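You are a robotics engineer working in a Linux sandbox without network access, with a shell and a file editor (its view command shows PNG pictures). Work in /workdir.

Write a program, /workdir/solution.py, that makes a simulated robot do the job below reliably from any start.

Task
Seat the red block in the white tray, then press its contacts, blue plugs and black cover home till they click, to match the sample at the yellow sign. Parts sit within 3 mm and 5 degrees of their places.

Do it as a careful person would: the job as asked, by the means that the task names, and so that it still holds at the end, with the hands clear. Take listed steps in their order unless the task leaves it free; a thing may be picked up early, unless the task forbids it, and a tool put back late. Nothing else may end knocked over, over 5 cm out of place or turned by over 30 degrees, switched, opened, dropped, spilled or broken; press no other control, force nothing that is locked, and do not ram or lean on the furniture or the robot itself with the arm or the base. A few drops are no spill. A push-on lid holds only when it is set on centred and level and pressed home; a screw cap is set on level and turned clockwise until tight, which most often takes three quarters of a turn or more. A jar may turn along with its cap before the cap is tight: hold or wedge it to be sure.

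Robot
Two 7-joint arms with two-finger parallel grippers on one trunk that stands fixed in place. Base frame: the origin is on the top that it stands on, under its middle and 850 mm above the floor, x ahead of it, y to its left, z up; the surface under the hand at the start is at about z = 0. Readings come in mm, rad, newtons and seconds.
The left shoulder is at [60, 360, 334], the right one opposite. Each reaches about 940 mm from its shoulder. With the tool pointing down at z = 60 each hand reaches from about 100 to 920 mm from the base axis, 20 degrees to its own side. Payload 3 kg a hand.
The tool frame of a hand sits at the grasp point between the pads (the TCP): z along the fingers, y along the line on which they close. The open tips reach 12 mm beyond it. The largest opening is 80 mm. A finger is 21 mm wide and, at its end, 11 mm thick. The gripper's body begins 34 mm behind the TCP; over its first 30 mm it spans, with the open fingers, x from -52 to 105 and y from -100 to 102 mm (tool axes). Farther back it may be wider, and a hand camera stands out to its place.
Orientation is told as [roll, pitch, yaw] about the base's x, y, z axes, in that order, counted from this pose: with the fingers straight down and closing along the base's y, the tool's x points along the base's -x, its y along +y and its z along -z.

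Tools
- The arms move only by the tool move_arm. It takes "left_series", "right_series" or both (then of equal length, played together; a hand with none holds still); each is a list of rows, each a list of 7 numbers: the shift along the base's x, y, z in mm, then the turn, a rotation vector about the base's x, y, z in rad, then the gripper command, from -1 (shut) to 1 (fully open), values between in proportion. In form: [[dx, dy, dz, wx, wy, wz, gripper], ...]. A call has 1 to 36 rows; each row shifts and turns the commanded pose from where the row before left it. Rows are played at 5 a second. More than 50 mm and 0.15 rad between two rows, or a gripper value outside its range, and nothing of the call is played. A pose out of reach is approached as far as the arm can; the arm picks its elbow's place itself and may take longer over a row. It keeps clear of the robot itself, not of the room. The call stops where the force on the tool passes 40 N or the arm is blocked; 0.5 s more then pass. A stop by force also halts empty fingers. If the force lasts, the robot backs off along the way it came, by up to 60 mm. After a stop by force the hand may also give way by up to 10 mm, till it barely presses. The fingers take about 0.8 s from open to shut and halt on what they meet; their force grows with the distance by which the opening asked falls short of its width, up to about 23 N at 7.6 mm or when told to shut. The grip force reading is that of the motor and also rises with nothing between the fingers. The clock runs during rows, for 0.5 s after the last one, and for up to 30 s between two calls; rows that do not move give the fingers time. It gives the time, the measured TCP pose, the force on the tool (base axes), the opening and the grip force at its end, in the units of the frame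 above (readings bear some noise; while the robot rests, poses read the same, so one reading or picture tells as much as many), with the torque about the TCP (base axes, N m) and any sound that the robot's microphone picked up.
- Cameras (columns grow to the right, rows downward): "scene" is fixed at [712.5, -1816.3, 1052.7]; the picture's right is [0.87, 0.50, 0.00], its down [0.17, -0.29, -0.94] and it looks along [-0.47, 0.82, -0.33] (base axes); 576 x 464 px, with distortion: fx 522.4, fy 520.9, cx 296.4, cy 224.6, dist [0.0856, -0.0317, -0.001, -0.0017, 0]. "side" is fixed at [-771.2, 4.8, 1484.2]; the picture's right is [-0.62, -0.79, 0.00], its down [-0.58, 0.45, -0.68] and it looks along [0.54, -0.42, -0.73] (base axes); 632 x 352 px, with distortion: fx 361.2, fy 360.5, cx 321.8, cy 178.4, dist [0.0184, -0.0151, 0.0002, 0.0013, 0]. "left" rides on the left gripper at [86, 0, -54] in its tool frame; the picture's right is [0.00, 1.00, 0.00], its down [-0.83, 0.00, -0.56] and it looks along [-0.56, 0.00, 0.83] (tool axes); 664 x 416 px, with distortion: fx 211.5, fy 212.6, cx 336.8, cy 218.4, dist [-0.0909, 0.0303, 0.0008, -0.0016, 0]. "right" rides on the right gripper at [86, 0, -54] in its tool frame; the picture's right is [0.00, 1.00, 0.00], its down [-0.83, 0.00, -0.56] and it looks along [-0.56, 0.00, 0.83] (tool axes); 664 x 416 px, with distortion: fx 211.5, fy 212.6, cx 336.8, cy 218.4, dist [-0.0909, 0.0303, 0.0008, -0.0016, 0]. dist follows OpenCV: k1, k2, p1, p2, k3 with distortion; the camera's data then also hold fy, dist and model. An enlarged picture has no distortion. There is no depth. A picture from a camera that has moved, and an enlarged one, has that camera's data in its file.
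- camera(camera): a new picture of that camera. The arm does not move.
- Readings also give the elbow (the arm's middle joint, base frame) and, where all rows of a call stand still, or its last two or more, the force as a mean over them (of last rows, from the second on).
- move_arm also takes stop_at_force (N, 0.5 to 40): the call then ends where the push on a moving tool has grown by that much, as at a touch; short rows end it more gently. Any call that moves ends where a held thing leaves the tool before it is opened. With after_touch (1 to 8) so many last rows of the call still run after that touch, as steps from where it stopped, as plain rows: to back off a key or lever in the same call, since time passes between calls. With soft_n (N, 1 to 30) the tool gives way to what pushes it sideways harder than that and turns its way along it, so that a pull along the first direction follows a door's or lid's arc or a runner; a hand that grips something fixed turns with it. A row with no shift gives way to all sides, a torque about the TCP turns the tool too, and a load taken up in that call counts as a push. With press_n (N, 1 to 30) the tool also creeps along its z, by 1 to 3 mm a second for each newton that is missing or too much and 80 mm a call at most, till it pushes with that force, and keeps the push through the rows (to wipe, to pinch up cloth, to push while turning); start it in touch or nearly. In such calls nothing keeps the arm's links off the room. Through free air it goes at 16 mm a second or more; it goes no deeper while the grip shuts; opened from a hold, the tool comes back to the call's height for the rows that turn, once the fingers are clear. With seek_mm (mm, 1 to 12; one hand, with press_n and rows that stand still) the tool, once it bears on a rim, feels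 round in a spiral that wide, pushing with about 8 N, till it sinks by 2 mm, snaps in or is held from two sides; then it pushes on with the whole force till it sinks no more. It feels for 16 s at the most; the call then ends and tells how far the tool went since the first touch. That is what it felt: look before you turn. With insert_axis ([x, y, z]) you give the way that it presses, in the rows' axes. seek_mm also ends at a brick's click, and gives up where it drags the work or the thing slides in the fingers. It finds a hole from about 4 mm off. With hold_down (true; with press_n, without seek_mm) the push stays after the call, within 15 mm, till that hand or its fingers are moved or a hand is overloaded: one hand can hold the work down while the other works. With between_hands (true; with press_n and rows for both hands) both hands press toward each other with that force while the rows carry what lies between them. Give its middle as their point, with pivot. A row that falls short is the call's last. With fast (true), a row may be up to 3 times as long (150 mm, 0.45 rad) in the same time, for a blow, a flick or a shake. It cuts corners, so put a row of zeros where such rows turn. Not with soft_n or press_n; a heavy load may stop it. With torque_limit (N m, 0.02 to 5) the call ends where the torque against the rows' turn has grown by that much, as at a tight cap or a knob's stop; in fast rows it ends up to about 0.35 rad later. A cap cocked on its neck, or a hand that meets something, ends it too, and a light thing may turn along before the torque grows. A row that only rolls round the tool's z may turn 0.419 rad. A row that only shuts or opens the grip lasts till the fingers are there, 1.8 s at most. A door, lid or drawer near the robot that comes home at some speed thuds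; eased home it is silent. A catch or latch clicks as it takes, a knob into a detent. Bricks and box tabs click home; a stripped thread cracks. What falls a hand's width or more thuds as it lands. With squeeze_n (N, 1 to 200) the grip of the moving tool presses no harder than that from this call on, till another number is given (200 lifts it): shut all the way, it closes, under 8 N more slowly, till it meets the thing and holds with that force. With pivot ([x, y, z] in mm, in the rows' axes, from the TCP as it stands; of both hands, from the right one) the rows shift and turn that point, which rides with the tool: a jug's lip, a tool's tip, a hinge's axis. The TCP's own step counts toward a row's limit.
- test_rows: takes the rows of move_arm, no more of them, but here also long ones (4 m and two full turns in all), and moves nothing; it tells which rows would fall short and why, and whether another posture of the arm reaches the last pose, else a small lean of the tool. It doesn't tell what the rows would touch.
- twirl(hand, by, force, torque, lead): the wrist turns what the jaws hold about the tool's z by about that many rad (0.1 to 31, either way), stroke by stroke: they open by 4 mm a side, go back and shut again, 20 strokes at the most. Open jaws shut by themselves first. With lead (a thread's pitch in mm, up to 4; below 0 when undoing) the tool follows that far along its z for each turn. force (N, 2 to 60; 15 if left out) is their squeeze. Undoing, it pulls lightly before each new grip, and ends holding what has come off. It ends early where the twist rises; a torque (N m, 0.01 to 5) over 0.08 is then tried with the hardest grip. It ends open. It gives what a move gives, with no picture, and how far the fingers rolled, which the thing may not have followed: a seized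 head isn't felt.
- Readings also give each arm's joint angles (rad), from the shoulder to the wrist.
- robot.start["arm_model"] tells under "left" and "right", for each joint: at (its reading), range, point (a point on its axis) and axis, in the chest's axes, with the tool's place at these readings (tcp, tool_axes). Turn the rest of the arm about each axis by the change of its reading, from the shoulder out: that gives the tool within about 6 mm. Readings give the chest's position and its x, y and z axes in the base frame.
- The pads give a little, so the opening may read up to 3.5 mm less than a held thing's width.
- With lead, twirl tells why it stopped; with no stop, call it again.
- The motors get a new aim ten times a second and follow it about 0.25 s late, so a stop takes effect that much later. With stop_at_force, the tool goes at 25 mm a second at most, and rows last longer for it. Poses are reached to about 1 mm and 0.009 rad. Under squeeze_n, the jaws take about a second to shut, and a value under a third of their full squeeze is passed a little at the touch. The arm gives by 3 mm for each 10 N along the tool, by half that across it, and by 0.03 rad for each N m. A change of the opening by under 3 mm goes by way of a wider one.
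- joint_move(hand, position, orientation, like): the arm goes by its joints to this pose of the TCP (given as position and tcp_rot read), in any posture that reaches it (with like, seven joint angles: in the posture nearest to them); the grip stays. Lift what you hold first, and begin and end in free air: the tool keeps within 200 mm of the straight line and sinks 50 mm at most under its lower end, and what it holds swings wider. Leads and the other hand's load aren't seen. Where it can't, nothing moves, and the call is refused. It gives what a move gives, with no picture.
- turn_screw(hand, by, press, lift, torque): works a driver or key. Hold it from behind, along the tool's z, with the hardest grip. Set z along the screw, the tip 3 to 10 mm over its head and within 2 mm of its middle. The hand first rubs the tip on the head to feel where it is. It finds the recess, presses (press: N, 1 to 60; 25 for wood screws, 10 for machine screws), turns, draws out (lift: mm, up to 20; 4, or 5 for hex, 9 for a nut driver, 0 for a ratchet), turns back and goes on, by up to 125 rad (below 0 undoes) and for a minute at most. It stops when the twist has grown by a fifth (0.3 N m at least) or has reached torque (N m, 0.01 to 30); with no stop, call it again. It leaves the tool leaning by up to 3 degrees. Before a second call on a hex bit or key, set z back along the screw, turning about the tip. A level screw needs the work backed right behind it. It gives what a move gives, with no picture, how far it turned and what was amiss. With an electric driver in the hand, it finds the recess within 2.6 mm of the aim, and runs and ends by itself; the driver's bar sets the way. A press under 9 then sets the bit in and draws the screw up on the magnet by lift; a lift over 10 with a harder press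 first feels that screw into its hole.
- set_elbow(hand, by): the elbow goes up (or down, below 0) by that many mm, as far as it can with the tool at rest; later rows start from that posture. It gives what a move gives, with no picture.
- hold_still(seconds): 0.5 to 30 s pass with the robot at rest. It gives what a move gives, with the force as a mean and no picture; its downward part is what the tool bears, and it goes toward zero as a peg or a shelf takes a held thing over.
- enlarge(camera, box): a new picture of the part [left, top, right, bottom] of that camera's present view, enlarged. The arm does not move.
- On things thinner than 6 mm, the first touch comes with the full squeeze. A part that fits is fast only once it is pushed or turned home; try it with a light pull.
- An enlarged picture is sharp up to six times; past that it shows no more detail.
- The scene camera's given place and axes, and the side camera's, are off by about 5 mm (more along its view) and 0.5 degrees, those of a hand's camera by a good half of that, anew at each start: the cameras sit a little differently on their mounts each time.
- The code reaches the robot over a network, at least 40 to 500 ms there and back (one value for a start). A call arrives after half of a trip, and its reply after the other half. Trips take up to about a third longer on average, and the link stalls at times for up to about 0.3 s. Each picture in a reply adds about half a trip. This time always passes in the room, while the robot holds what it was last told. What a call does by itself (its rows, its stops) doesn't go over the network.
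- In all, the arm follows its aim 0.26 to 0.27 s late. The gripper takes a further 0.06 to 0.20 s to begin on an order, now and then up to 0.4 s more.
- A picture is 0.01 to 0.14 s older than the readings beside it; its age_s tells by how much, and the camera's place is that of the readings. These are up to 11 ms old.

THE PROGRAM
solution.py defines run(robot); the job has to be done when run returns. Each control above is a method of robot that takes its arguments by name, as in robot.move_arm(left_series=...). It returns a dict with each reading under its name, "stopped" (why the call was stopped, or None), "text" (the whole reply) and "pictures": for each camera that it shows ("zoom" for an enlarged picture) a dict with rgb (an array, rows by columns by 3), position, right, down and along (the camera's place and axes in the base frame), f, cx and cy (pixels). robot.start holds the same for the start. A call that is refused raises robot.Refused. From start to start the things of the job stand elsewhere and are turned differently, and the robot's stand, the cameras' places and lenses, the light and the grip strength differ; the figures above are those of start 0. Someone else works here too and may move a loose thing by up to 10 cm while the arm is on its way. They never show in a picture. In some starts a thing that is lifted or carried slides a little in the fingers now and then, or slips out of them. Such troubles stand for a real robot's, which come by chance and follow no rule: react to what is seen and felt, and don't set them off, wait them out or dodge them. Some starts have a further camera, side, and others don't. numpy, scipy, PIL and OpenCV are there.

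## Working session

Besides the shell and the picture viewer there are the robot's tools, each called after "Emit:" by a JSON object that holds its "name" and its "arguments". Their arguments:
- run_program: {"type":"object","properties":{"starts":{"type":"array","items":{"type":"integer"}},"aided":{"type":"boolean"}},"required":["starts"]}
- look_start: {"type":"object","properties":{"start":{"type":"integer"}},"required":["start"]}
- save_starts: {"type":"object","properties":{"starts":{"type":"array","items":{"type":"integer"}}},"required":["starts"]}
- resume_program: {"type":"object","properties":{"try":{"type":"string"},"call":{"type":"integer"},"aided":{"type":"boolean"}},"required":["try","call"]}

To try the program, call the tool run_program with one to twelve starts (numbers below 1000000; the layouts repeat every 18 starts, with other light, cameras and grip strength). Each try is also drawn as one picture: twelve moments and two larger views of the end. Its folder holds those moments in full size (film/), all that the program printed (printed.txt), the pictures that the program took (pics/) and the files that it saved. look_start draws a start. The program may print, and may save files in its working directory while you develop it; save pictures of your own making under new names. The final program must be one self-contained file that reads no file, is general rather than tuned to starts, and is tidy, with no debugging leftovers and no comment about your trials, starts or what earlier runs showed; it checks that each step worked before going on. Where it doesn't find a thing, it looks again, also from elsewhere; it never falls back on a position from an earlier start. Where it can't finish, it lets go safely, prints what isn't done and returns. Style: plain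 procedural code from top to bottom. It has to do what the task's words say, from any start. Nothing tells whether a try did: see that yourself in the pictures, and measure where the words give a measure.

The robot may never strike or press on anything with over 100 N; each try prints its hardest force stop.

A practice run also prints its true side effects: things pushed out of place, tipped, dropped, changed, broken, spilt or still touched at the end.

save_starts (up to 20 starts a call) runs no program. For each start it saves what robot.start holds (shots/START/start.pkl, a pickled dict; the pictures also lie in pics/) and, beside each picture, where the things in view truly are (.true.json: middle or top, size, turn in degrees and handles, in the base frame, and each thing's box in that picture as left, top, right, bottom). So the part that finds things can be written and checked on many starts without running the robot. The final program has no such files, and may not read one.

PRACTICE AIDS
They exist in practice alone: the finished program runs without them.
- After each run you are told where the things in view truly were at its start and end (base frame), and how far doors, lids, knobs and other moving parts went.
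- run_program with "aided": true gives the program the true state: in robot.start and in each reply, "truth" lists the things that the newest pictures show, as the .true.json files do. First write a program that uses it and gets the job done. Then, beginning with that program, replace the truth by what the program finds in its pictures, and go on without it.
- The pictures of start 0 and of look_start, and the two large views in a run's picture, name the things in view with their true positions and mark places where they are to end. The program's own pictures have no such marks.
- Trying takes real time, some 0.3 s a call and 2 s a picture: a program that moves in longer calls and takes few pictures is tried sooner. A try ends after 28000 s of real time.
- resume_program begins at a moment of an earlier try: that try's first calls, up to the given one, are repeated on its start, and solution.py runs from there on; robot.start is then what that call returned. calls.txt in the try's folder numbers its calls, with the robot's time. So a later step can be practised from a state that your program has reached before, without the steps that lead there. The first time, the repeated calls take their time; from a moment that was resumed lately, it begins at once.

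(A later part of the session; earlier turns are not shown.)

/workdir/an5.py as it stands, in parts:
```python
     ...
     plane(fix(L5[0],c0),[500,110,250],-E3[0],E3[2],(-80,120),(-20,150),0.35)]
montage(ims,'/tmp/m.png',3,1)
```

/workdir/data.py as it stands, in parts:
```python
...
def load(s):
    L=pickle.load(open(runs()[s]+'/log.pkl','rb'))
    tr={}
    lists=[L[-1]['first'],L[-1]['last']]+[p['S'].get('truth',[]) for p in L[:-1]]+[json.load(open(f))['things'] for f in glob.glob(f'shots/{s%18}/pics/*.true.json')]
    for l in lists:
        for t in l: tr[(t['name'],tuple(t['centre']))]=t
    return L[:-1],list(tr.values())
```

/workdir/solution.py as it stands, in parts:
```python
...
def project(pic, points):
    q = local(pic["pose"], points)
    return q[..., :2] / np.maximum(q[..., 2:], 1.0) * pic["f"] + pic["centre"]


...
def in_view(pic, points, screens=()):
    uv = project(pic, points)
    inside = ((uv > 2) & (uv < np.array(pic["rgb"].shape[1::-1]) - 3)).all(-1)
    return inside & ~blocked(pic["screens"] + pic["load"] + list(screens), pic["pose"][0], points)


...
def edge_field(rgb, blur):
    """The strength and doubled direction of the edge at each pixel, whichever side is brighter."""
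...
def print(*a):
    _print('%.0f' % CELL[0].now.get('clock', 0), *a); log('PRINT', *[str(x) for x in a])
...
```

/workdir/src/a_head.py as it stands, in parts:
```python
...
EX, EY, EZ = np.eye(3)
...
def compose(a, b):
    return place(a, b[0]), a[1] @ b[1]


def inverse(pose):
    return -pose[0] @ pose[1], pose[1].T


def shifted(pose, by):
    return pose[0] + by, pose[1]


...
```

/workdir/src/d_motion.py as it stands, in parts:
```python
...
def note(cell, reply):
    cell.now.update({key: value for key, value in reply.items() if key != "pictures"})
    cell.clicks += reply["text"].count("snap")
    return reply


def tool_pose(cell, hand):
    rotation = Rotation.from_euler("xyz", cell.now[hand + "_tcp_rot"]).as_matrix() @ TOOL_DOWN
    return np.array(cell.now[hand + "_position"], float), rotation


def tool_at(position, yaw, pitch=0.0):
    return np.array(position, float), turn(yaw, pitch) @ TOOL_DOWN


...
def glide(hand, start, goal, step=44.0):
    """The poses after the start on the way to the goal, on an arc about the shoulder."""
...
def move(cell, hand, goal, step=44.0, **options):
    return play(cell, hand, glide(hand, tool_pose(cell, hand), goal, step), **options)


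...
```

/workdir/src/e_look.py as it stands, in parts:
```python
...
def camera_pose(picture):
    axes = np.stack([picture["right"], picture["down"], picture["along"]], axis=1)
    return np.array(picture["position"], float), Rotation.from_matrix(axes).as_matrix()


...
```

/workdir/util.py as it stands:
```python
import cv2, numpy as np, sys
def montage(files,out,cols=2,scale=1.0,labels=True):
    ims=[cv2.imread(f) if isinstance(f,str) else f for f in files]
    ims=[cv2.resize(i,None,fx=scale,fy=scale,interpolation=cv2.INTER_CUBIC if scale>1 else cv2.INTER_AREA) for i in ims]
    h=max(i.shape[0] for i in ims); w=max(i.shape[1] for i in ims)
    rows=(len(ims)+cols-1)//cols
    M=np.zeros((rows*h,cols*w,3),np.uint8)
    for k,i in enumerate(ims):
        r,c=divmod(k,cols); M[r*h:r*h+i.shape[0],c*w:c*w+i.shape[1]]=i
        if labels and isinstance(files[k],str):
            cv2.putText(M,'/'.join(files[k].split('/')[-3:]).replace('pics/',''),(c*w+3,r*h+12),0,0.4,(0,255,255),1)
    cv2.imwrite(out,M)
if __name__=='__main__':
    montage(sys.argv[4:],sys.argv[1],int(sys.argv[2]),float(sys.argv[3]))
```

```bash
cd /workdir && wc -l src/*; cut -c1-260 runs/010_start1/trace.txt | tail -62
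```

```text
  186 src/a_head.py
  243 src/b_vision.py
   87 src/c_pins.py
  185 src/d_motion.py
  203 src/e_look.py
  332 src/f_skills.py
 1236 total
  33.3   play r 6  <293.5 62.2 324.2|47.9 8.8 -0.4> err [ 2.  -0.7  0.6] F [-0.4 -0.4 -0.6] w 80.10 
  33.3   photo 7 r settle [ 0.1  0.1 -0. ]
  36.6   play r 7  <546.1 -10.2 301.0|48.3 29.3 0.0> err [-0.   1.1  0.6] F [-0.4 -0.3  0.8] w 80.10 
  36.6   photo 8 r settle [-0.3  0.6 -0.6]
  36.6  find_part [pic5,pic6,pic7,pic8] tray <492.4 -2.0 -1.0|114.4 0.0 -0.0> 0.95
  36.6  find_part [pic5,pic6,pic7,pic8] block <570.8 -138.0 -0.2|-131.0 0.0 -0.0> 0.67
  36.6  find_part [pic5,pic6,pic7,pic8] cover <332.8 139.8 -2.3|44.6 -0.0 -0.0> 0.72
  36.6  find_part [pic5,pic6,pic7,pic8] rack <358.0 -24.8 -0.7|135.1 0.0 0.0> 0.71
  36.6  find_pins [pic5,pic6,pic7,pic8] b[264.7   0.6  18.2   0.2]:0.70 b[218.2 -67.7  18.3   0.7]:0.68 g[388.1  55.6  20.8   0.7]:0.61 g[331.4  66.2  20.9   0.9]:0.57 s[310.8 -26.9  20.    2.2]:0.44 s[ 283.6 -126.2   20.3    1.7]:0.41 s[ 435.1 -153.4   20.7  
  61.0   play r 10  <271.9 249.8 168.8|45.4 33.8 0.2> err [ 2.2 -3.6 -1.5] F [-0.3 -1.  -0.3] w 80.10 
  61.0   photo 9 r settle [-0.4  0.5 -0.6]
  65.3   play r 12  <209.8 182.5 203.2|-35.1 0.0 0.0> err [-2.1  1.8  0.8] F [ 0.5  0.7 -0.1] w 80.10 
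  65.3   photo 10 r settle [-0.  -0.4 -0.1]
  65.3  find_part [pic9,pic10] sample <197.3 190.6 0.2|134.9 0.0 -0.0> 0.74
  65.3 pattern [silver,gold,silver,blue,blue,silver,silver,gold]
  65.3 == seat_block real 96 cpu 27
  65.3  grasp block [right,<570.8 -138.0 24.3|49.0 -0.0 0.0>] 68
  70.0   play r 12  <516.9 -61.3 155.9|49.2 0.2 0.3> err [0.9 2.5 0.9] F [-0.3 -0.1 -0.3] w 68.00 
  70.0   photo 11 r settle [-0.2  0.5  0.2]
  71.8   play r 3  <571.6 -140.0 153.9|49.1 0.0 -0.1> err [ 0.8 -2.  -1.1] F [-0.3 -0.2 -0.3] w 68.00 
  71.8   photo 12 r settle [0.1 0.3 0.1]
  71.8  find_part [pic11,pic12] block <570.8 -136.9 0.0|-131.0 -0.0 -0.0> 0.79
  71.8  find_pins [pic11,pic12] s[508.8 -74.9   4.7  92.5]:0.27 s[ 536.5 -177.7   21.1    3.9]:0.20 s[ 528.4 -131.5    7.5   98.4]:0.17 s[ 509.4 -164.7   21.3    3.2]:0.12
  71.8  grasp block [right,<570.8 -136.9 24.5|49.0 0.0 0.0>] 68
  77.2   play r 1  <571.6 -136.9 123.8|48.6 -0.2 0.0> err [ 0.8 -0.  -1.2] F [-0.2 -0.2  0. ] w 68.00 
  78.4   play r 2  <570.2 -138.0 54.0|49.1 0.3 -0.0> err [-0.6 -1.1  1.5] F [ 0.2  0.3 -0.6] w 68.00 
  80.3   play r 3 {'stop_at_force': 4.0} <569.3 -137.2 23.5|49.0 -0.2 0.2> err [-1.5 -0.3 -1. ] F [-0.4  0.6 -0.6] w 68.00 
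  82.1   play r 1  <569.3 -137.1 23.5|49.0 -0.3 0.2> err [0.  0.1 0. ] F [-0.8 -0.8  0.7] w 49.80 
  86.5 PRINT block: the block part slipped out of the fingers
  86.5 == seat_block real 125 cpu 31
  86.5 == survey right real 125 cpu 31
  90.2   play r 14  <464.6 74.2 210.8|48.6 17.9 -0.3> err [ 0.9 -1.2 -1. ] F [-0.1 -0.7  0.3] w 0.00 
  90.2   photo 13 r settle [-0.1  0.5 -0.1]
  92.8   play r 7  <661.8 -89.9 208.4|48.2 20.1 0.4> err [-1.   2.6 -1.2] F [-0.2  0.9 -0.2] w 0.00 
  92.8   photo 14 r settle [-0.2  0.2 -0.7]
  94.9   play r 4  <532.6 -57.3 229.8|48.0 5.1 -0.3> err [-0.8 -1.7  1.2] F [ 1.6  0.5 -0.5] w 0.00 
  94.9   photo 15 r settle [ 0.2  0.2 -0.2]
  94.9  find_part [pic13,pic14,pic15] block None None
  94.9  find_pins [pic13,pic14,pic15] g[388.2  56.4  20.7   2.1]:0.66 s[ 435.3 -153.8   20.4    0.6]:0.51 s[585.8 -74.4  20.2   3.7]:0.28 s[ 502.8 -101.5   19.9    0.7]:0.26 s[554.7 -80.2  20.    1.9]:0.24 s[578.2 -65.7   2.3  95.1]:0.22 s[ 525.8 -117.7    6.4
  94.9 == survey right real 142 cpu 38
 103.8   play r 7  <297.0 53.6 321.6|48.2 7.6 0.2> err [ 1.  -0.4 -2.8] F [-0.4 -0.3 -0.2] w 0.00 
 103.8   photo 16 r settle [ 0.1  0.4 -0.3]
 106.5   play r 7  <541.4 -3.2 302.0|48.4 30.2 0.0> err [-0.1 -0.6  2.2] F [ 0.8 -1.   0. ] w 0.00 
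 106.5   photo 17 r settle [-0.4  0.2 -0.3]
 109.3   play r 4  <487.3 -98.6 322.7|48.1 10.3 0.2> err [-0.8  2.8  1. ] F [ 0.4 -0.1  0.9] w 0.00 
 109.3   photo 18 r settle [-0.3  0.6 -0.3]
 112.9   play r 8  <350.7 151.8 301.1|48.4 27.6 -0.1> err [ 0.8 -1.6 -0.5] F [ 0.5  0.6 -0.1] w 0.00 
 112.9   photo 19 r settle [ 0.   0.4 -0.3]
 112.9  find_part [pic16,pic17,pic18,pic19] tray <492.2 -2.3 -0.4|114.2 -0.0 -0.0> 0.90
 112.9  find_part [pic16,pic17,pic18,pic19] block None None
 112.9  find_part [pic16,pic17,pic18,pic19] cover <333.0 139.2 -1.6|44.5 -0.0 -0.0> 0.71
 112.9  find_part [pic16,pic17,pic18,pic19] rack <357.6 -25.7 -0.5|134.9 0.0 0.0> 0.67
 112.9  find_pins [pic16,pic17,pic18,pic19] b[264.9   0.6  18.6   0.3]:0.69 b[218.7 -67.7  18.6   0.5]:0.67 g[388.1  55.4  20.8   1. ]:0.61 g[331.5  65.8  21.3   0.9]:0.56 s[310.7 -27.   20.5   1.6]:0.39 s[ 283.7 -126.2   20.5    1.5]:0.37 s[ 435.6 -154.5   20
 112.9 == survey left real 187 cpu 64
 112.9   noway l <384.0 -48.7 327.2|48.3 5.1 0.0> strain 0.95
 112.9   noway l <450.4 99.1 296.6|48.3 32.9 -0.0> strain 0.92
 112.9   noway l <555.3 -81.1 307.4|48.3 21.0 -0.0> strain 0.94
 112.9   noway l <281.6 134.2 311.8|48.3 17.0 -0.0> strain 0.95
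 112.9   noway l <491.5 -102.1 319.9|48.3 10.4 -0.0> strain 0.94
 112.9   noway l <344.5 154.2 301.0|48.3 27.6 0.0> strain 0.92
 112.9   noway l <537.8 1.7 298.6|48.3 30.3 0.0> strain 0.94
 112.9   noway l <297.5 49.6 323.6|48.3 7.7 -0.0> strain 0.97
```

View /workdir/runs/010_start1/film.png

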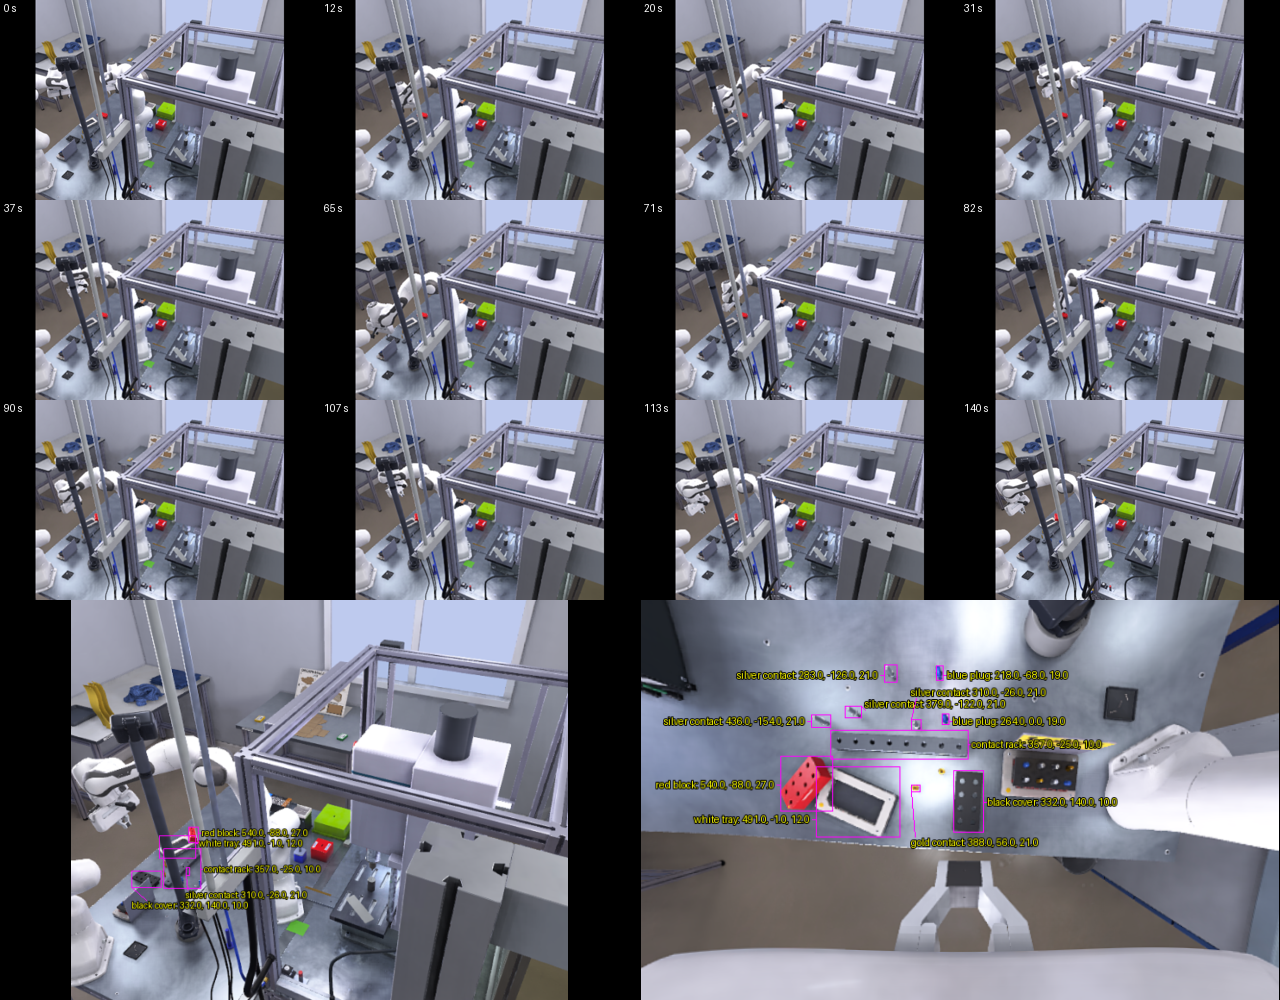

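```bash
cd /workdir && sed -n 38,48p runs/010_start1/calls.txt | cut -c1-300; grep -n "" runs/010_start3/trace.txt | sed -n '/seat_block/,$p' | cut -d: -f2- | cut -c1-210 | grep -v photo | head -110
```

```text
38 70.2 s enlarge
39 70.5 s test_rows
40 71.8 s move_arm
41 72.0 s enlarge
42 76.0 s test_rows
43 76.2 s test_rows
44 77.2 s move_arm
45 77.3 s test_rows
46 78.4 s move_arm
47 80.3 s move_arm
48 82.1 s move_arm
  69.1 == seat_block real 101 cpu 28
  69.1  grasp block [right,<569.0 -94.1 24.2|80.7 0.0 -0.0>] 68
  75.5   play r 16  <484.7 -59.2 154.2|81.1 0.1 0.0> err [ 1.3  0.7 -0.8] F [1.1 0.2 0.7] w 67.90 
  78.1   play r 3  <569.2 -95.8 156.7|80.4 0.0 -0.1> err [ 0.2 -1.7  1.7] F [-0.5  0.3 -0.3] w 67.90 
  78.1  find_part [pic11,pic12] block <568.4 -93.3 -0.2|80.6 0.0 0.0> 0.89
  78.1  find_pins [pic11,pic12] g[503.6 -34.7  21.    0.5]:0.71 s[ 555.1 -152.     3.7   93.7]:0.18 s[ 555.1 -145.2   20.4    2.3]:0.16 s[ 528.7 -114.5    6.1   96.1]:0.16 s[535.6 -62.2   2.8  95.3]:0.15
  78.1  grasp block [right,<568.4 -93.3 24.3|80.6 0.0 0.0>] 68
  83.8   play r 1  <567.2 -90.9 123.3|80.4 0.0 -0.1> err [-1.2  2.4 -1.7] F [ 0.3 -0.5  0. ] w 67.90 
  85.4   play r 2  <567.7 -95.1 52.6|81.0 0.0 -0.1> err [-0.7 -1.8  0.3] F [-0.6  1.3 -0.5] w 67.90 
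  87.5   play r 3 {'stop_at_force': 4.0} <570.0 -92.9 25.3|80.5 0.0 0.0> err [1.6 0.4 1. ] F [-0.1  0.7 -0.9] w 67.90 
  89.4   play r 1  <570.0 -92.9 25.3|80.5 0.0 0.0> err [0. 0. 0.] F [-0.3 -0.6 -0.1] w 49.60 
  93.0   play r 11  <408.2 93.3 140.5|141.3 -0.2 0.0> err [-1.3 -0.5  0.5] F [ 0.3 -0.6 -2.1] w 49.90 
  93.0  base pic13 True <447.3 63.4 -0.8|141.1 0.0 0.0> 0.91
  95.2   play r 2  <448.1 64.8 84.8|141.2 0.2 0.2> err [ 0.8  1.4 -1.9] F [-0.9  0.  -1.2] w 49.70 
  95.2  held0 <0.0 -0.0 24.5|0.0 0.0 0.0>
  95.2  held pic14 <0.9 0.2 31.4|0.1 0.1 0.2> 0.79
 100.1   play r 3 {'stop_at_force': 5.0} <445.7 62.5 63.5|141.3 -0.2 0.0> err [-1.2 -1.7  1.5] F [-0.4  0.  -1.6] w 49.70 
 101.2   play r 1 {'stop_at_force': 5.0} <447.8 65.1 58.9|141.3 -0.2 0.0> err [ 0.9  0.9 -0.1] F [ 0.3  0.1 -1.6] w 49.70 
 102.3   play r 1 {'stop_at_force': 5.0} <446.9 64.9 56.8|141.3 0.0 0.7> err [ 0.   0.7 -0.7] F [ 0.1  1.  -1.4] w 49.70 
 103.4   play r 1 {'stop_at_force': 5.0} <446.7 64.0 56.8|141.3 -0.2 0.0> err [-0.2 -0.2  0.1] F [ 0.5  0.2 -1.3] w 49.70 
 105.6   play r 6 {'stop_at_force': 8.0} <447.4 63.5 46.1|141.3 -0.2 0.0> err [ 0.7 -0.5  4.6] F [ 0.2 -0.2  0. ] w 49.70 ["stopped in row 6 (right hand): the force on the tool changed by as much as was asked; 
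 105.6  sink 0.55
 106.9   play r 1  <446.5 62.8 45.9|141.3 -0.2 0.0> err [-0.9 -0.7 -0.2] F [0.4 0.4 0.2] w 58.90 
 109.2   play r 5  <486.6 148.0 155.7|141.3 -0.2 0.2> err [-0.6  2.5  0.7] F [-0.1  0.5  0.5] w 58.90 
 111.8   play r 3  <448.8 60.8 153.3|141.2 -0.2 -0.1> err [ 2.3 -2.  -1.7] F [ 0.  -0.2 -0.4] w 58.90 
 111.8 == seat_pin 0 silver real 164 cpu 35
 111.8  grasp silver [right,<222.0 -30.3 32.4|165.0 0.0 0.0>] 22
 117.0   play r 6  <225.5 63.6 157.3|164.8 0.2 -0.1> err [-0.4  1.8  2.3] F [ 0.  -0.4 -0.5] w 21.70 
 119.4   play r 3  <220.8 -31.1 154.2|165.1 0.0 -0.2> err [-1.2 -0.8 -0.8] F [-0.3 -0.3 -0.7] w 21.70 
 119.4  find_pins [pic17,pic18] s[220.8 -30.1  21.2   0.3]:0.68 s[236.2 -16.8  20.8   2. ]:0.18 s[237.1 -41.9  21.6   6. ]:0.10
 119.4  grasp silver [right,<220.8 -30.1 33.2|165.0 0.0 0.0>] 22
 125.2   play r 1  <221.0 -30.8 125.1|165.1 0.0 0.1> err [ 0.2 -0.7  0.1] F [0.4 0.2 0.5] w 21.70 
 127.3   play r 4  <220.5 -30.6 61.4|165.1 0.0 0.1> err [-0.3 -0.5  0.2] F [-0.2  1.2 -0.5] w 21.70 
 129.3   play r 3 {'stop_at_force': 4.0} <220.8 -28.6 32.2|165.1 0.0 0.1> err [-0.   1.5 -1. ] F [-1.2 -0.5  0.4] w 21.70 
 130.5   play r 1  <220.9 -28.6 32.2|164.8 0.0 0.1> err [0.1 0.  0. ] F [-0.4 -0.1  0.2] w 6.90 
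 133.7   play r 9  <483.9 47.2 113.6|141.1 -0.2 0.1> err [ 0.1 -2.6  0.4] F [ 0.  -0.6 -1.1] w 6.90 
 133.7  held0 <0.0 -0.1 33.0|0.0 0.0 0.2>
 133.7  held pic19 <8.8 0.1 28.5|0.0 8.6 0.1> 0.37
 133.7  base pic19 True <446.3 63.6 14.3|141.3 -0.0 0.0> 0.79
 139.3   play r 2  <480.0 54.4 110.9|141.4 -8.3 0.0> err [-0.   1.7  1.1] F [ 0.1 -0.8 -0.7] w 6.90 
 139.3  held0 <8.8 0.1 28.5|0.0 8.6 0.1>
 139.3  held pic20 <13.6 0.1 28.2|0.0 22.1 0.0> 0.53
 139.3  base pic20 True <446.3 63.5 14.5|141.2 -0.0 0.0> 0.81
 145.1   play r 2  <481.3 51.1 110.8|140.8 -22.3 0.4> err [-0.5  0.  -0.9] F [ 0.3  0.2 -0.2] w 6.90 
 145.1  held0 <13.6 0.1 28.2|0.0 22.1 0.0>
 145.1  held pic21 <5.5 0.2 27.8|0.0 -1.6 0.0> 0.52
 145.1  base pic21 True <446.9 63.4 14.7|141.0 -0.0 0.0> 0.80
 145.1 PRINT silver pin 1: it could not be lined up with its hole
 145.1 == seat_pin 0 silver real 230 cpu 51
 151.0   play r 4  <479.7 53.5 107.9|141.4 1.5 -0.3> err [ 0.6 -0.2 -0.5] F [-1.4 -0.3 -0.1] w 6.90 
 151.0  held0 <5.5 0.2 27.8|0.0 -1.6 0.0>
 151.0  held pic22 <1.8 0.3 32.1|-0.0 1.2 0.1> 0.48
 151.0  base pic22 True <446.8 63.2 14.8|141.2 -0.0 0.0> 0.77
 157.0   play r 3 {'stop_at_force': 5.0} <482.9 51.3 79.2|141.4 -0.9 0.3> err [-0.3  0.8  0.8] F [-0.3  0.2  0.3] w 6.90 
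 158.1   play r 1 {'stop_at_force': 5.0} <483.1 50.1 75.0|141.4 -1.3 0.0> err [-0.1 -0.4 -0.4] F [-1.5  0.5  0.3] w 6.90 
 160.1   play r 4 {'stop_at_force': 3.5} <484.1 50.1 65.0|141.4 -1.3 0.0> err [ 1.  -0.   0.9] F [-0.4 -1.  -0.1] w 6.90 ["stopped in row 4 (right hand): the force on the tool changed by as much as was asked; t
 160.1  sink -0.89
 162.4   play r 8 {'stop_at_force': 16.0} <484.1 50.2 55.4|141.4 -1.2 0.0> err [ 0.   0.1 12.5] F [ 0.  -0.4  1.4] w 6.90 ['heard: snap', "stopped in row 7 (right hand): the force on the tool changed by as much
 162.4  sink 4.51
 163.6   play r 1  <483.3 49.8 55.5|141.4 -1.3 0.0> err [-0.8 -0.4  0.1] F [-0.1 -0.7 -0.2] w 16.00 
 164.7   play r 1  <484.0 50.9 95.5|141.4 -1.2 0.0> err [0.7 1.1 0. ] F [-0.1 -0.3  0.2] w 16.00 
 164.7 == seat_pin 1 gold real 264 cpu 55
 164.7  grasp gold [right,<503.6 -34.7 33.0|135.0 0.0 0.0>] 22
 169.1   play r 3  <550.8 42.2 154.8|134.9 -0.3 0.1> err [-2.3 -0.9 -0.2] F [-1.   0.5 -1. ] w 21.60 
 171.5   play r 3  <506.4 -33.9 154.2|135.0 -0.1 -0.2> err [ 2.8  0.8 -0.8] F [0.3 0.1 0.3] w 21.60 
 171.5  find_pins [pic23,pic24] g[503.1 -35.   20.7   0.7]:0.78 s[510.1  11.5   6.1  90.3]:0.19 g[494.6 -28.5   9.   90.4]:0.12 s[464.4 -41.9  22.5   5.8]:0.12 s[449.9 -39.9   2.9  96. ]:0.13
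 171.5  grasp gold [right,<503.1 -35.0 32.7|135.0 0.0 0.0>] 22
 176.7   play r 1  <503.1 -35.6 125.9|135.0 -0.1 0.0> err [ 0.  -0.6  0.9] F [ 0.2 -0.2  0.8] w 21.60 
 178.8   play r 4  <501.5 -34.2 60.2|135.0 0.3 0.1> err [-1.6  0.8 -0.5] F [-0.1  0.4 -0.4] w 21.60 
 180.7   play r 3 {'stop_at_force': 4.0} <504.2 -35.5 32.2|135.0 -0.2 0.0> err [ 1.1 -0.5 -0.5] F [-0.5 -0.8 -0.2] w 21.60 
 182.2   play r 1  <504.2 -35.5 32.1|134.9 -0.1 0.0> err [ 0.   0.  -0.1] F [0.5 0.  0.5] w 4.90 
 184.7   play r 6  <464.4 64.3 112.4|141.2 0.8 -0.1> err [ 0.2 -1.  -1.4] F [0.2 0.2 0.4] w 4.90 
 184.7  held0 <-0.2 0.0 33.0|0.0 -0.7 -0.0>
 184.7  held pic25 <-2.0 0.3 34.1|0.0 1.0 0.1> 0.57
 184.7  base pic25 True <446.8 63.3 14.8|141.2 -0.0 0.0> 0.81
 190.6   play r 4 {'stop_at_force': 5.0} <466.3 64.0 82.3|141.3 -1.0 0.0> err [-0.3  0.2  2. ] F [ 0.3  0.2 -0.8] w 4.90 
 192.7   play r 6 {'stop_at_force': 3.5} <466.4 65.1 66.8|141.3 -1.0 -0.1> err [0.1 1.1 0.7] F [0.6 0.2 2.1] w 4.90 
 192.7  sink -1.01
 195.2   play r 8 {'stop_at_force': 16.0} <466.1 64.8 55.3|141.3 -1.0 0.0> err [-0.3 -0.3 10.5] F [-0.4 -0.9  2.2] w 4.90 ['heard: snap', "stopped in row 8 (right hand): the force on the tool changed by as much
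 195.2  sink 2.49
 196.7   play r 1  <466.3 64.1 55.1|141.3 -1.0 0.0> err [ 0.2 -0.7 -0.2] F [-1.3 -0.2 -0.4] w 13.90 
 197.9   play r 1  <466.8 64.7 96.3|141.3 -0.9 0.0> err [0.5 0.6 1.2] F [1.2 0.  0.5] w 13.90 
 197.9 == seat_pin 2 silver real 315 cpu 63
 197.9  grasp silver [right,<370.5 -142.4 32.7|135.0 0.0 0.0>] 22
 201.5   play r 4  <419.1 -63.0 153.6|135.1 -0.3 0.0> err [-0.9  1.6 -1.4] F [-0.2  0.6  0.1] w 21.80 
 203.9   play r 3  <370.0 -143.3 155.5|135.2 0.0 0.0> err [-0.5 -0.9  0.5] F [-0.4 -1.2  0.7] w 21.80 
 203.9  find_pins [pic26,pic27] s[ 405.7 -162.3   20.     1.2]:0.63 s[ 378.8 -140.3   23.8    1.3]:0.23 s[ 353.9 -161.8    2.4   97. ]:0.22 s[ 365.1 -136.9    5.4   89.9]:0.15 s[ 389.2 -101.8   20.3    2.5]:0.1
 203.9  grasp silver [right,<405.7 -162.3 32.0|135.0 0.0 0.0>] 22
 203.9   noway r <327.9 -211.8 155.0|135.0 0.0 0.0> strain 1.04
 209.6   play r 3  <455.2 -85.6 154.7|134.7 0.1 0.3> err [-0.  -1.  -0.3] F [-0.3  0.1  0.6] w 21.80 
 212.0   play r 3  <407.0 -163.1 154.2|135.1 -0.1 -0.5> err [ 1.3 -0.8 -0.8] F [1.  0.3 0.9] w 21.80 
 212.0  find_pins [pic28,pic29] s[ 405.9 -162.2   20.1    1.1]:0.52 s[ 366.7 -139.2    2.    90. ]:0.28 s[ 363.1 -191.7    1.8   95.9]:0.24 s[ 374.2 -145.5   20.8    2.3]:0.17 s[ 395.7 -154.2    5.4   89.7]:0.2
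 212.0  grasp silver [right,<405.9 -162.2 32.1|135.0 0.0 0.0>] 22
 217.7   play r 1  <406.2 -161.6 126.3|135.2 0.3 0.5> err [0.3 0.6 1.3] F [-0.9 -0.2 -0.1] w 21.80 
 219.8   play r 4  <405.1 -161.6 60.7|134.6 -0.1 -0.1> err [-0.8  0.6  0.6] F [ 0.2 -0.1 -0.3] w 21.80 
 221.8   play r 3 {'stop_at_force': 4.0} <406.0 -162.3 31.8|135.1 -0.1 0.0> err [ 0.1 -0.1 -0.3] F [-0.6  0.5 -0.1] w 21.80 
 223.3   play r 1  <406.0 -162.4 31.9|135.1 -0.1 -0.1> err [ 0.  -0.1  0.1] F [-0.3  0.3  0.4] w 6.80 
 226.7   play r 9  <443.1 80.7 113.7|141.3 1.0 -0.1> err [-1.7 -0.3 -0.1] F [-0.4  0.6 -0.2] w 6.80 
 226.7  held0 <-0.4 0.1 33.0|-0.0 -1.1 -0.2>
 226.7  held pic30 <5.3 0.3 35.0|0.0 22.2 0.1> 0.47
 226.7  base pic30 True <447.1 63.3 14.8|141.2 -0.0 0.0> 0.82
 238.2   play r 19  <438.9 78.0 115.3|6.2 -22.1 0.1> err [ 2.  -1.6  0.1] F [ 0.  -0.3  0. ] w 6.80 
 238.2  held0 <5.3 0.3 35.0|0.0 22.2 0.1>
 238.2  held pic31 <1.3 0.2 31.9|-0.0 2.2 0.0> 0.50
 238.2  base pic31 True <446.8 63.7 14.8|141.1 -0.0 0.0> 0.78
 249.2   play r 17  <446.3 82.9 111.8|125.7 -2.3 0.0> err [ 1.3  1.5 -0.9] F [-0.4 -1.6  0.3] w 6.80 
 249.2  held0 <1.3 0.2 31.9|-0.0 2.2 0.0>
 249.2  held pic32 <4.0 0.2 29.1|-0.0 1.0 -0.0> 0.42
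 249.2  base pic32 True <447.0 63.4 14.8|141.1 -0.0 0.0> 0.84
 255.4   play r 4 {'stop_at_force': 5.0} <443.0 83.4 75.0|126.2 -1.3 -0.1> err [-0.3 -0.5 -0.5] F [-0.1 -0.6  0.2] w 6.80 
```

```bash
cd /workdir && cat > x2.py <<'E'

def run(robot):
    np.set_printoptions(precision=1,suppress=True,linewidth=200)
    cell=SimpleNamespace(robot=robot,now={},opening={'left':80,'right':20},clicks=0,load={}); note(cell,robot.start)
    h='right'; move(cell,'left',tool_at([350,580,400],0))
    cmd=tool_pose(cell,h)
    def go(goal,step=44,**k):
        nonlocal cmd
        P=glide(h,cmd,goal,step)
        rows=[[*map(float,b[0]-a[0]),*map(float,Rotation.from_matrix(b[1]@a[1].T).as_rotvec()),-0.5] for a,b in zip([cmd]+P,P)]
        j0=np.array(cell.now['right_joint angles'])
        note(cell,robot.move_arm(right_series=rows,**k)); d=goal[0]-cmd[0]; cmd=goal; t=tool_pose(cell,h)
        print(d,k or '','e',t[0]-cmd[0],Rotation.from_matrix(t[1]@cmd[1].T).as_rotvec()*1000,'dq',((np.array(cell.now['right_joint angles'])-j0)*1000).round().astype(int))
    go(tool_at([450,50,250],130))
    for d in [(0,0,0),(0,0,0),(0,0,-30),(0,0,-10),(0,0,-10),(0,0,-3),(0,0,-3),(0,0,-1),(0,0,-1),(0,0,0),(.5,0,0),(.5,0,0),(.5,0,0),(-.5,0,0),(-.5,0,0),(-.5,0,0),(0,.2,0),(0,.2,0),(0,-.2,0),(0,-.2,0),(0,2,0),(0,2,0),(0,-2,0),(0,-2,0),(0,0,20),(0,0,20)]:
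        go(shifted(cmd,np.array(d,float)))
    for d in [(0,0,-20),(0,0,-5),(0,0,-5),(0,0,-5),(0,0,-5),(0,0,-2),(0,0,-2),(0,0,-2)]:
        go(shifted(cmd,np.array(d,float)),3,stop_at_force=5)
E
cat src/a_head.py src/d_motion.py x2.py > solution.py
cat > dev.py <<'E'
import numpy as np,cv2,pickle,time,glob,sys
src=''.join(open(f).read() for f in sorted(glob.glob('/workdir/src/*.py')))
exec(compile(src,'src','exec'))
from util import montage
np.set_printoptions(precision=2,suppress=True,linewidth=200)
def pics_of(run):
    d=glob.glob(f'/workdir/runs/{run}*')[0]; return pickle.load(open(d+'/pics.pkl','rb'))
def ready(p):
    rgb=p['rgb'].astype(np.float32); return dict(p,rgb=rgb,edges=edge_field(rgb,max(1.1,0.6*p['sharp'])))
def draw(pic,edges,k=1,im=None,col=(0,255,0)):
    if im is None: im=cv2.resize(pic['rgb'].astype(np.uint8)[...,::-1],None,fx=k,fy=k,interpolation=cv2.INTER_CUBIC)
    P,T,w=edges; ok=(w>0)&in_view(dict(pic,load=[]),P)
    for u in project(pic,P[ok]): cv2.circle(im,tuple(((u+0.5)*k-0.5).round().astype(int)),1 if k>1 else 0,col,-1)
    return im
def show(ims,cols=2,scale=1.0):
    import os
    if os.path.exists('/tmp/m.png'): os.remove('/tmp/m.png')
    montage([np.ascontiguousarray(i['rgb'][...,::-1]).astype(np.uint8) if isinstance(i,dict) else i for i in ims],'/tmp/m.png',cols,scale)
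if __name__=='__main__':
    P=pics_of(sys.argv[1]); show([P[int(i)] for i in sys.argv[2:]])
E
python3 dev.py 010_start3 19 25 30 26 27 14
```

```text
(no output)
```

Emit:
{"name": "run_program", "arguments": {"starts": [3], "aided": true}}

```text
start 3: the program ran to its end; ended at 47 s after 36 calls; force stops 0; side effects: none; picture: runs/011_start3/film.png
truly, at the start (base frame, mm): white tray middle [448.0, 63.0, 12.0], turned 141.0 degrees; red block middle [569.0, -93.0, 12.0], turned 81.0 degrees; silver contact middle [371.0, -142.0, 21.0], turned 174.0 degrees; gold contact middle [504.0, -35.0, 21.0], turned -54.0 degrees; silver contact middle [454.0, -44.0, 21.0], turned -135.0 degrees; blue plug middle [290.0, 56.0, 19.0], turned -87.0 degrees; blue plug middle [333.0, 198.0, 19.0], turned 163.0 degrees; silver contact middle [407.0, -162.0, 21.0], turned 88.0 degrees; silver contact middle [222.0, -30.0, 21.0], turned -116.0 degrees; gold contact middle [373.0, -80.0, 24.0], turned -155.0 degrees; black cover middle [348.0, 129.0, 10.0], turned -135.0 degrees; hopper lid middle [539.0, -470.0, 140.0], turned to -0.0 degrees (shut 0.0, open 112.0); backlight button middle [653.0, -455.0, 34.0], slid to -0.0 (shut 0.0, open 4.0); contact rack middle [397.0, -72.0, 10.0], turned 138.0 degrees
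truly, at the end (base frame, mm): white tray middle [448.0, 63.0, 12.0], turned 141.0 degrees; red block middle [569.0, -93.0, 12.0], turned 81.0 degrees; silver contact middle [371.0, -142.0, 21.0], turned 174.0 degrees; gold contact middle [504.0, -35.0, 21.0], turned -54.0 degrees; silver contact middle [454.0, -44.0, 21.0], turned -135.0 degrees; blue plug middle [290.0, 56.0, 19.0], turned -87.0 degrees; blue plug middle [333.0, 198.0, 19.0], turned 163.0 degrees; silver contact middle [407.0, -162.0, 21.0], turned 88.0 degrees; silver contact middle [222.0, -30.0, 21.0], turned -116.0 degrees; gold contact middle [373.0, -80.0, 24.0], turned -155.0 degrees; black cover middle [348.0, 129.0, 10.0], turned -135.0 degrees; contact rack middle [397.0, -72.0, 10.0], turned 138.0 degrees
truly, parts that move: hopper lid turns from 0 (shut) to 112 (open) degrees: -0 at the start, -0 to -0 on the way, -0 at the end; backlight button slides from 0 (shut) to 4 (open) mm: -0 at the start, -0 to -0 on the way, -0 at the end
5  0.6  1.2] [-1.8 -4.1  1.1] dq [  3  19  -4   5 -14 -21  10]
[  0.   0. -10.]  e [-0.2  1.2  0.6] [-1.8 -4.1  1.1] dq [  6  21  -7   2 -15 -21  11]
[ 0.  0. -3.]  e [-0.2  1.1  0.8] [-1.8 -4.1  1.1] dq [ 0  5 -2  2 -6 -6  2]
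[ 0.  0. -3.]  e [-0.2  0.8  1.1] [-1.8 -4.1  1.1] dq [ 1  6 -1  1 -3 -5  3]
[ 0.  0. -1.]  e [0.  1.  1.3] [-1.8 -4.1  1.1] dq [ 0  1  0  0 -2 -3  0]
[ 0.  0. -1.]  e [-0.1  1.   1. ] [-1.8 -4.1  1.1] dq [ 2  2  0  0 -1 -2  2]
[0. 0. 0.]  e [-0.1  1.   1. ] [-1.8 -4.1  1.1] dq [0 0 0 0 0 0 0]
[0.5 0.  0. ]  e [-0.5  0.   1. ] [-1.8 -4.1  1.1] dq [-2  0 -2  2  1  0 -2]
[0.5 0.  0. ]  e [0.2 0.4 1.1] [-1.8 -4.1  1.1] dq [ 0  2  0 -3 -1  0  0]
[0.5 0.  0. ]  e [-0.3  0.4  1.1] [-1.8 -4.1  1.1] dq [0 0 0 0 0 0 0]
[-0.5  0.   0. ]  e [0.2 0.4 1.1] [-1.8 -4.1  1.1] dq [0 0 0 0 0 0 0]
[-0.5  0.   0. ]  e [0.7 0.4 1.1] [-1.8 -4.1  1.1] dq [0 0 0 0 0 0 0]
[-0.5  0.   0. ]  e [0.1 0.1 1. ] [-1.8 -4.1  1.1] dq [ 0 -2  0  3  1  0  0]
[0.  0.2 0. ]  e [ 0.1 -0.1  1. ] [-1.8 -4.1  1.1] dq [0 0 0 0 0 0 0]
[0.  0.2 0. ]  e [ 0.2 -0.3  1. ] [-1.8 -4.1  1.1] dq [0 0 0 0 0 0 0]
[ 0.  -0.2  0. ]  e [ 0.2 -0.1  1. ] [-1.8 -4.1  1.1] dq [0 0 0 0 0 0 0]
[ 0.  -0.2  0. ]  e [0.2 0.1 1. ] [-1.8 -4.1  1.1] dq [0 0 0 0 0 0 0]
[0. 2. 0.]  e [0.3 0.2 0.9] [-1.8 -4.1  1.1] dq [ 4  5  0 -7 -3  2  4]
[0. 2. 0.]  e [-0.5  0.3  1. ] [-1.8 -4.1  1.1] dq [ 2  2  2 -2 -2  1  5]
[ 0. -2.  0.]  e [0.3 0.  1.1] [-1.8 -4.1  1.1] dq [-4 -2 -2  4  2 -1 -5]
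[ 0. -2.  0.]  e [0.1 0.1 1.1] [-1.8 -4.1  1.1] dq [-2 -5  2  5  3 -4 -4]
[ 0.  0. 20.]  e [0.4 1.  1.1] [-1.8 -4.1  1.1] dq [ -8 -35  10 -14  26  46 -17]
[ 0.  0. 20.]  e [0.3 0.5 0.1] [-1.8 -4.1  1.1] dq [ -9 -35   9 -12  27  41 -20]
[  0.   0. -20.] {'stop_at_force': 5} e [0.  0.6 0.3] [-1.8 -4.1  1.1] dq [  9  35  -9  16 -27 -43  20]
[ 0.  0. -5.] {'stop_at_force': 5} e [-0.1  0.5  0.7] [-1.8 -4.1  1.1] dq [  1   9  -2   1  -7 -11   5]
[ 0.  0. -5.] {'stop_at_force': 5} e [0.  0.6 0.3] [-1.8 -4.1  1.1] dq [  2  10  -1   4  -7 -12   3]
[ 0.  0. -5.] {'stop_at_force': 5} e [-0.1  0.8  0.7] [-1.8 -4.1  3.1] dq [  2   9  -4   2  -7 -10   6]
[ 0.  0. -5.] {'stop_at_force': 5} e [-0.2  0.4  0.3] [-1.8 -4.1  1.1] dq [  2   9  -3   3  -8 -11   5]
[ 0.  0. -2.] {'stop_at_force': 5} e [0.  0.3 0.9] [-1.8 -4.1  1.1] dq [ 1  3  0  0 -2 -3  2]
[ 0.  0. -2.] {'stop_at_force': 5} e [-0.1  0.5  0.7] [-1.8 -4.1  1.1] dq [ 0  4 -2  2 -3 -4  1]
[ 0.  0. -2.] {'stop_at_force': 5} e [0.  0.6 0.8] [-1.8 -4.1  1.1] dq [ 2  3 -2  0 -2 -5  2]
```

View /tmp/m.png

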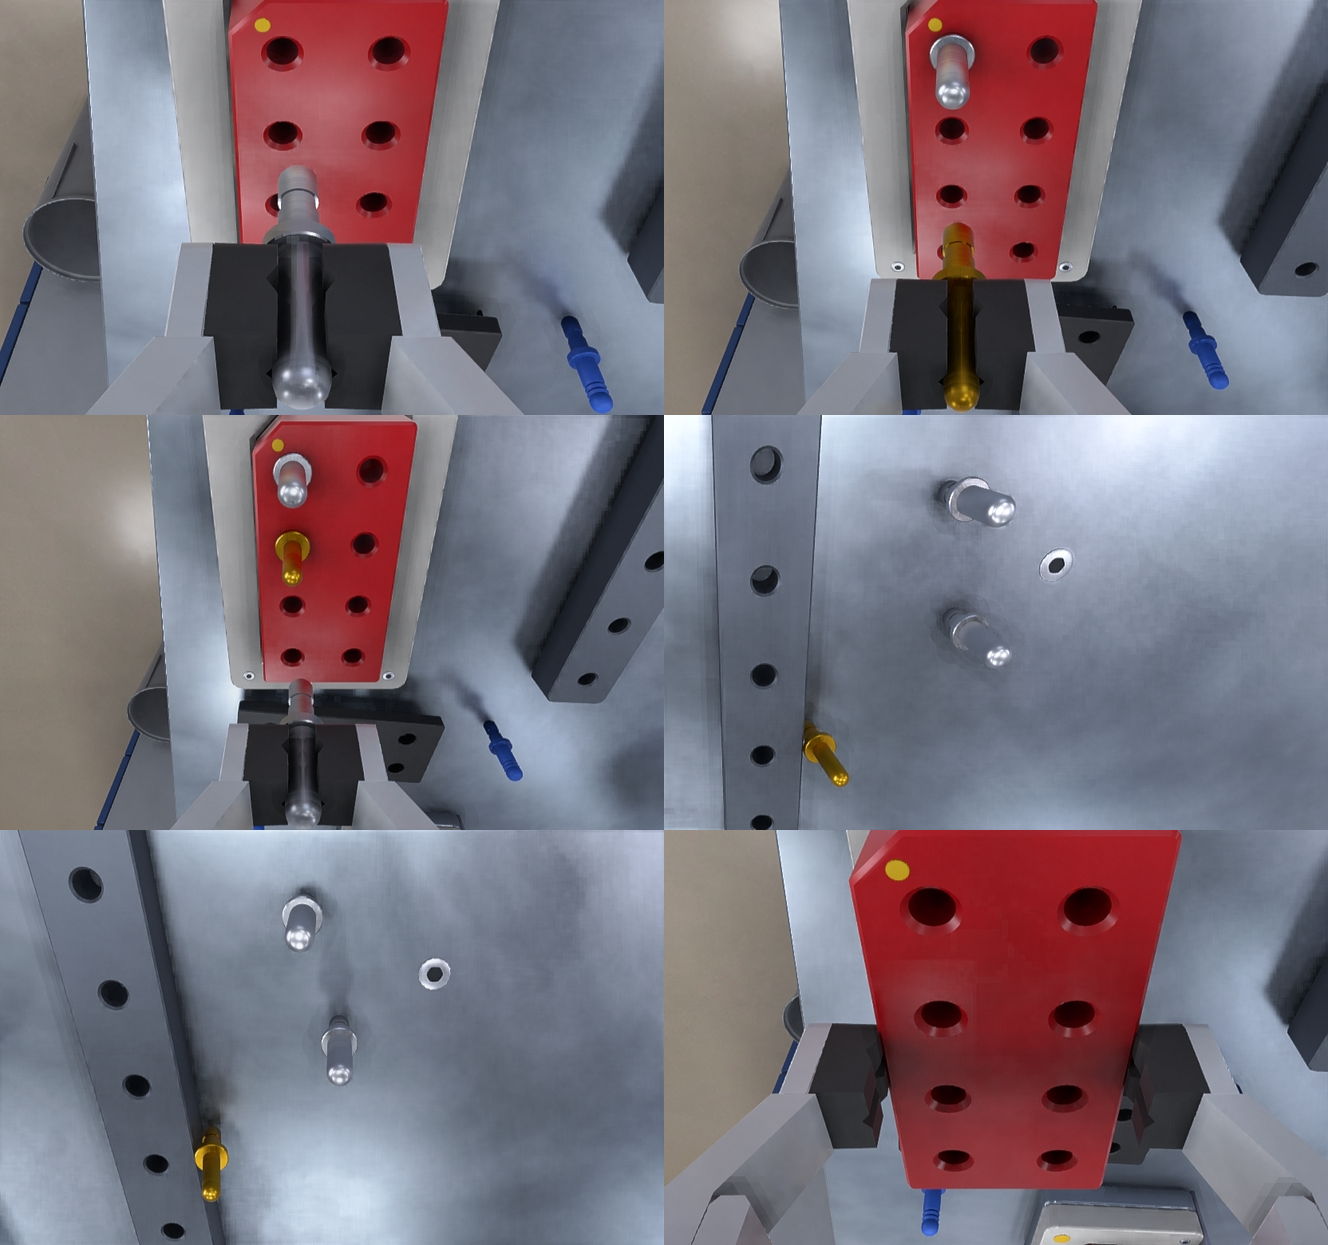

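```bash
cd /workdir && head -6 runs/011_start3/printed.txt; cat > x2.py <<'E'

def run(robot):
    np.set_printoptions(precision=1,suppress=True,linewidth=200)
    cell=SimpleNamespace(robot=robot,now={},opening={'left':80,'right':20},clicks=0,load={}); note(cell,robot.start)
    h='right'; mount=compose(inverse(tool_pose(cell,h)),camera_pose(robot.start['pictures'][h])); move(cell,'left',tool_at([350,580,400],0))
    cmd=tool_pose(cell,h)
    def go(goal,step=44,pic=True,**k):
        nonlocal cmd
        P=glide(h,cmd,goal,step)
        rows=[[*map(float,b[0]-a[0]),*map(float,Rotation.from_matrix(b[1]@a[1].T).as_rotvec()),-0.5] for a,b in zip([cmd]+P,P)]
        note(cell,robot.move_arm(right_series=rows,**k)); d=goal[0]-cmd[0]; cmd=goal; t=tool_pose(cell,h)
        E=lambda t:(t[0]-cmd[0],Rotation.from_matrix(t[1]@cmd[1].T).as_rotvec()*1000)
        c=compose(camera_pose(robot.enlarge(camera=h,box=[200,100,400,200])['pictures']['zoom']),inverse(mount))
        print(d,len(k),'e',*E(t),'cam',*E(c))
    for p,y in [([450,50,250],130),([300,-50,200],60),([550,-150,160],30),([450,50,160],140)]:
        go(tool_at(p,y)); go(cmd); go(shifted(cmd,-30*EZ)); go(shifted(cmd,-10*EZ),3,stop_at_force=5); go(shifted(cmd,np.array([1,-1,-3])),10,stop_at_force=5)
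        go((cmd[0],Rotation.from_rotvec([.003,-.003,.002]).as_matrix()@cmd[1]))
E
cat src/a_head.py src/b_vision.py src/d_motion.py src/e_look.py x2.py > solution.py
```

```text
[-184.9  322.8    1.4]  e [-0.7  0.4  1.4] [-2.6 -4.7 -3.9] dq [  225   -26   446    58   -95    -9 -1537]
[0. 0. 0.]  e [-0.5  0.2  1.4] [-1.8 -4.1  1.1] dq [ 0  0  0  0  2  0 -7]
[0. 0. 0.]  e [-0.5  0.2  1.4] [-1.8 -4.1  1.1] dq [0 0 0 0 0 0 0]
[  0.   0. -30.]  e [-1.7  0.4  0.9] [-2.5 -4.7  3.1] dq [  9  49  -8  28 -37 -69  26]
[  0.   0. -10.]  e [-1.5  0.6  1.2] [-1.8 -4.1  1.1] dq [  3  19  -4   5 -14 -21  10]
[  0.   0. -10.]  e [-0.2  1.2  0.6] [-1.8 -4.1  1.1] dq [  6  21  -7   2 -15 -21  11]
```

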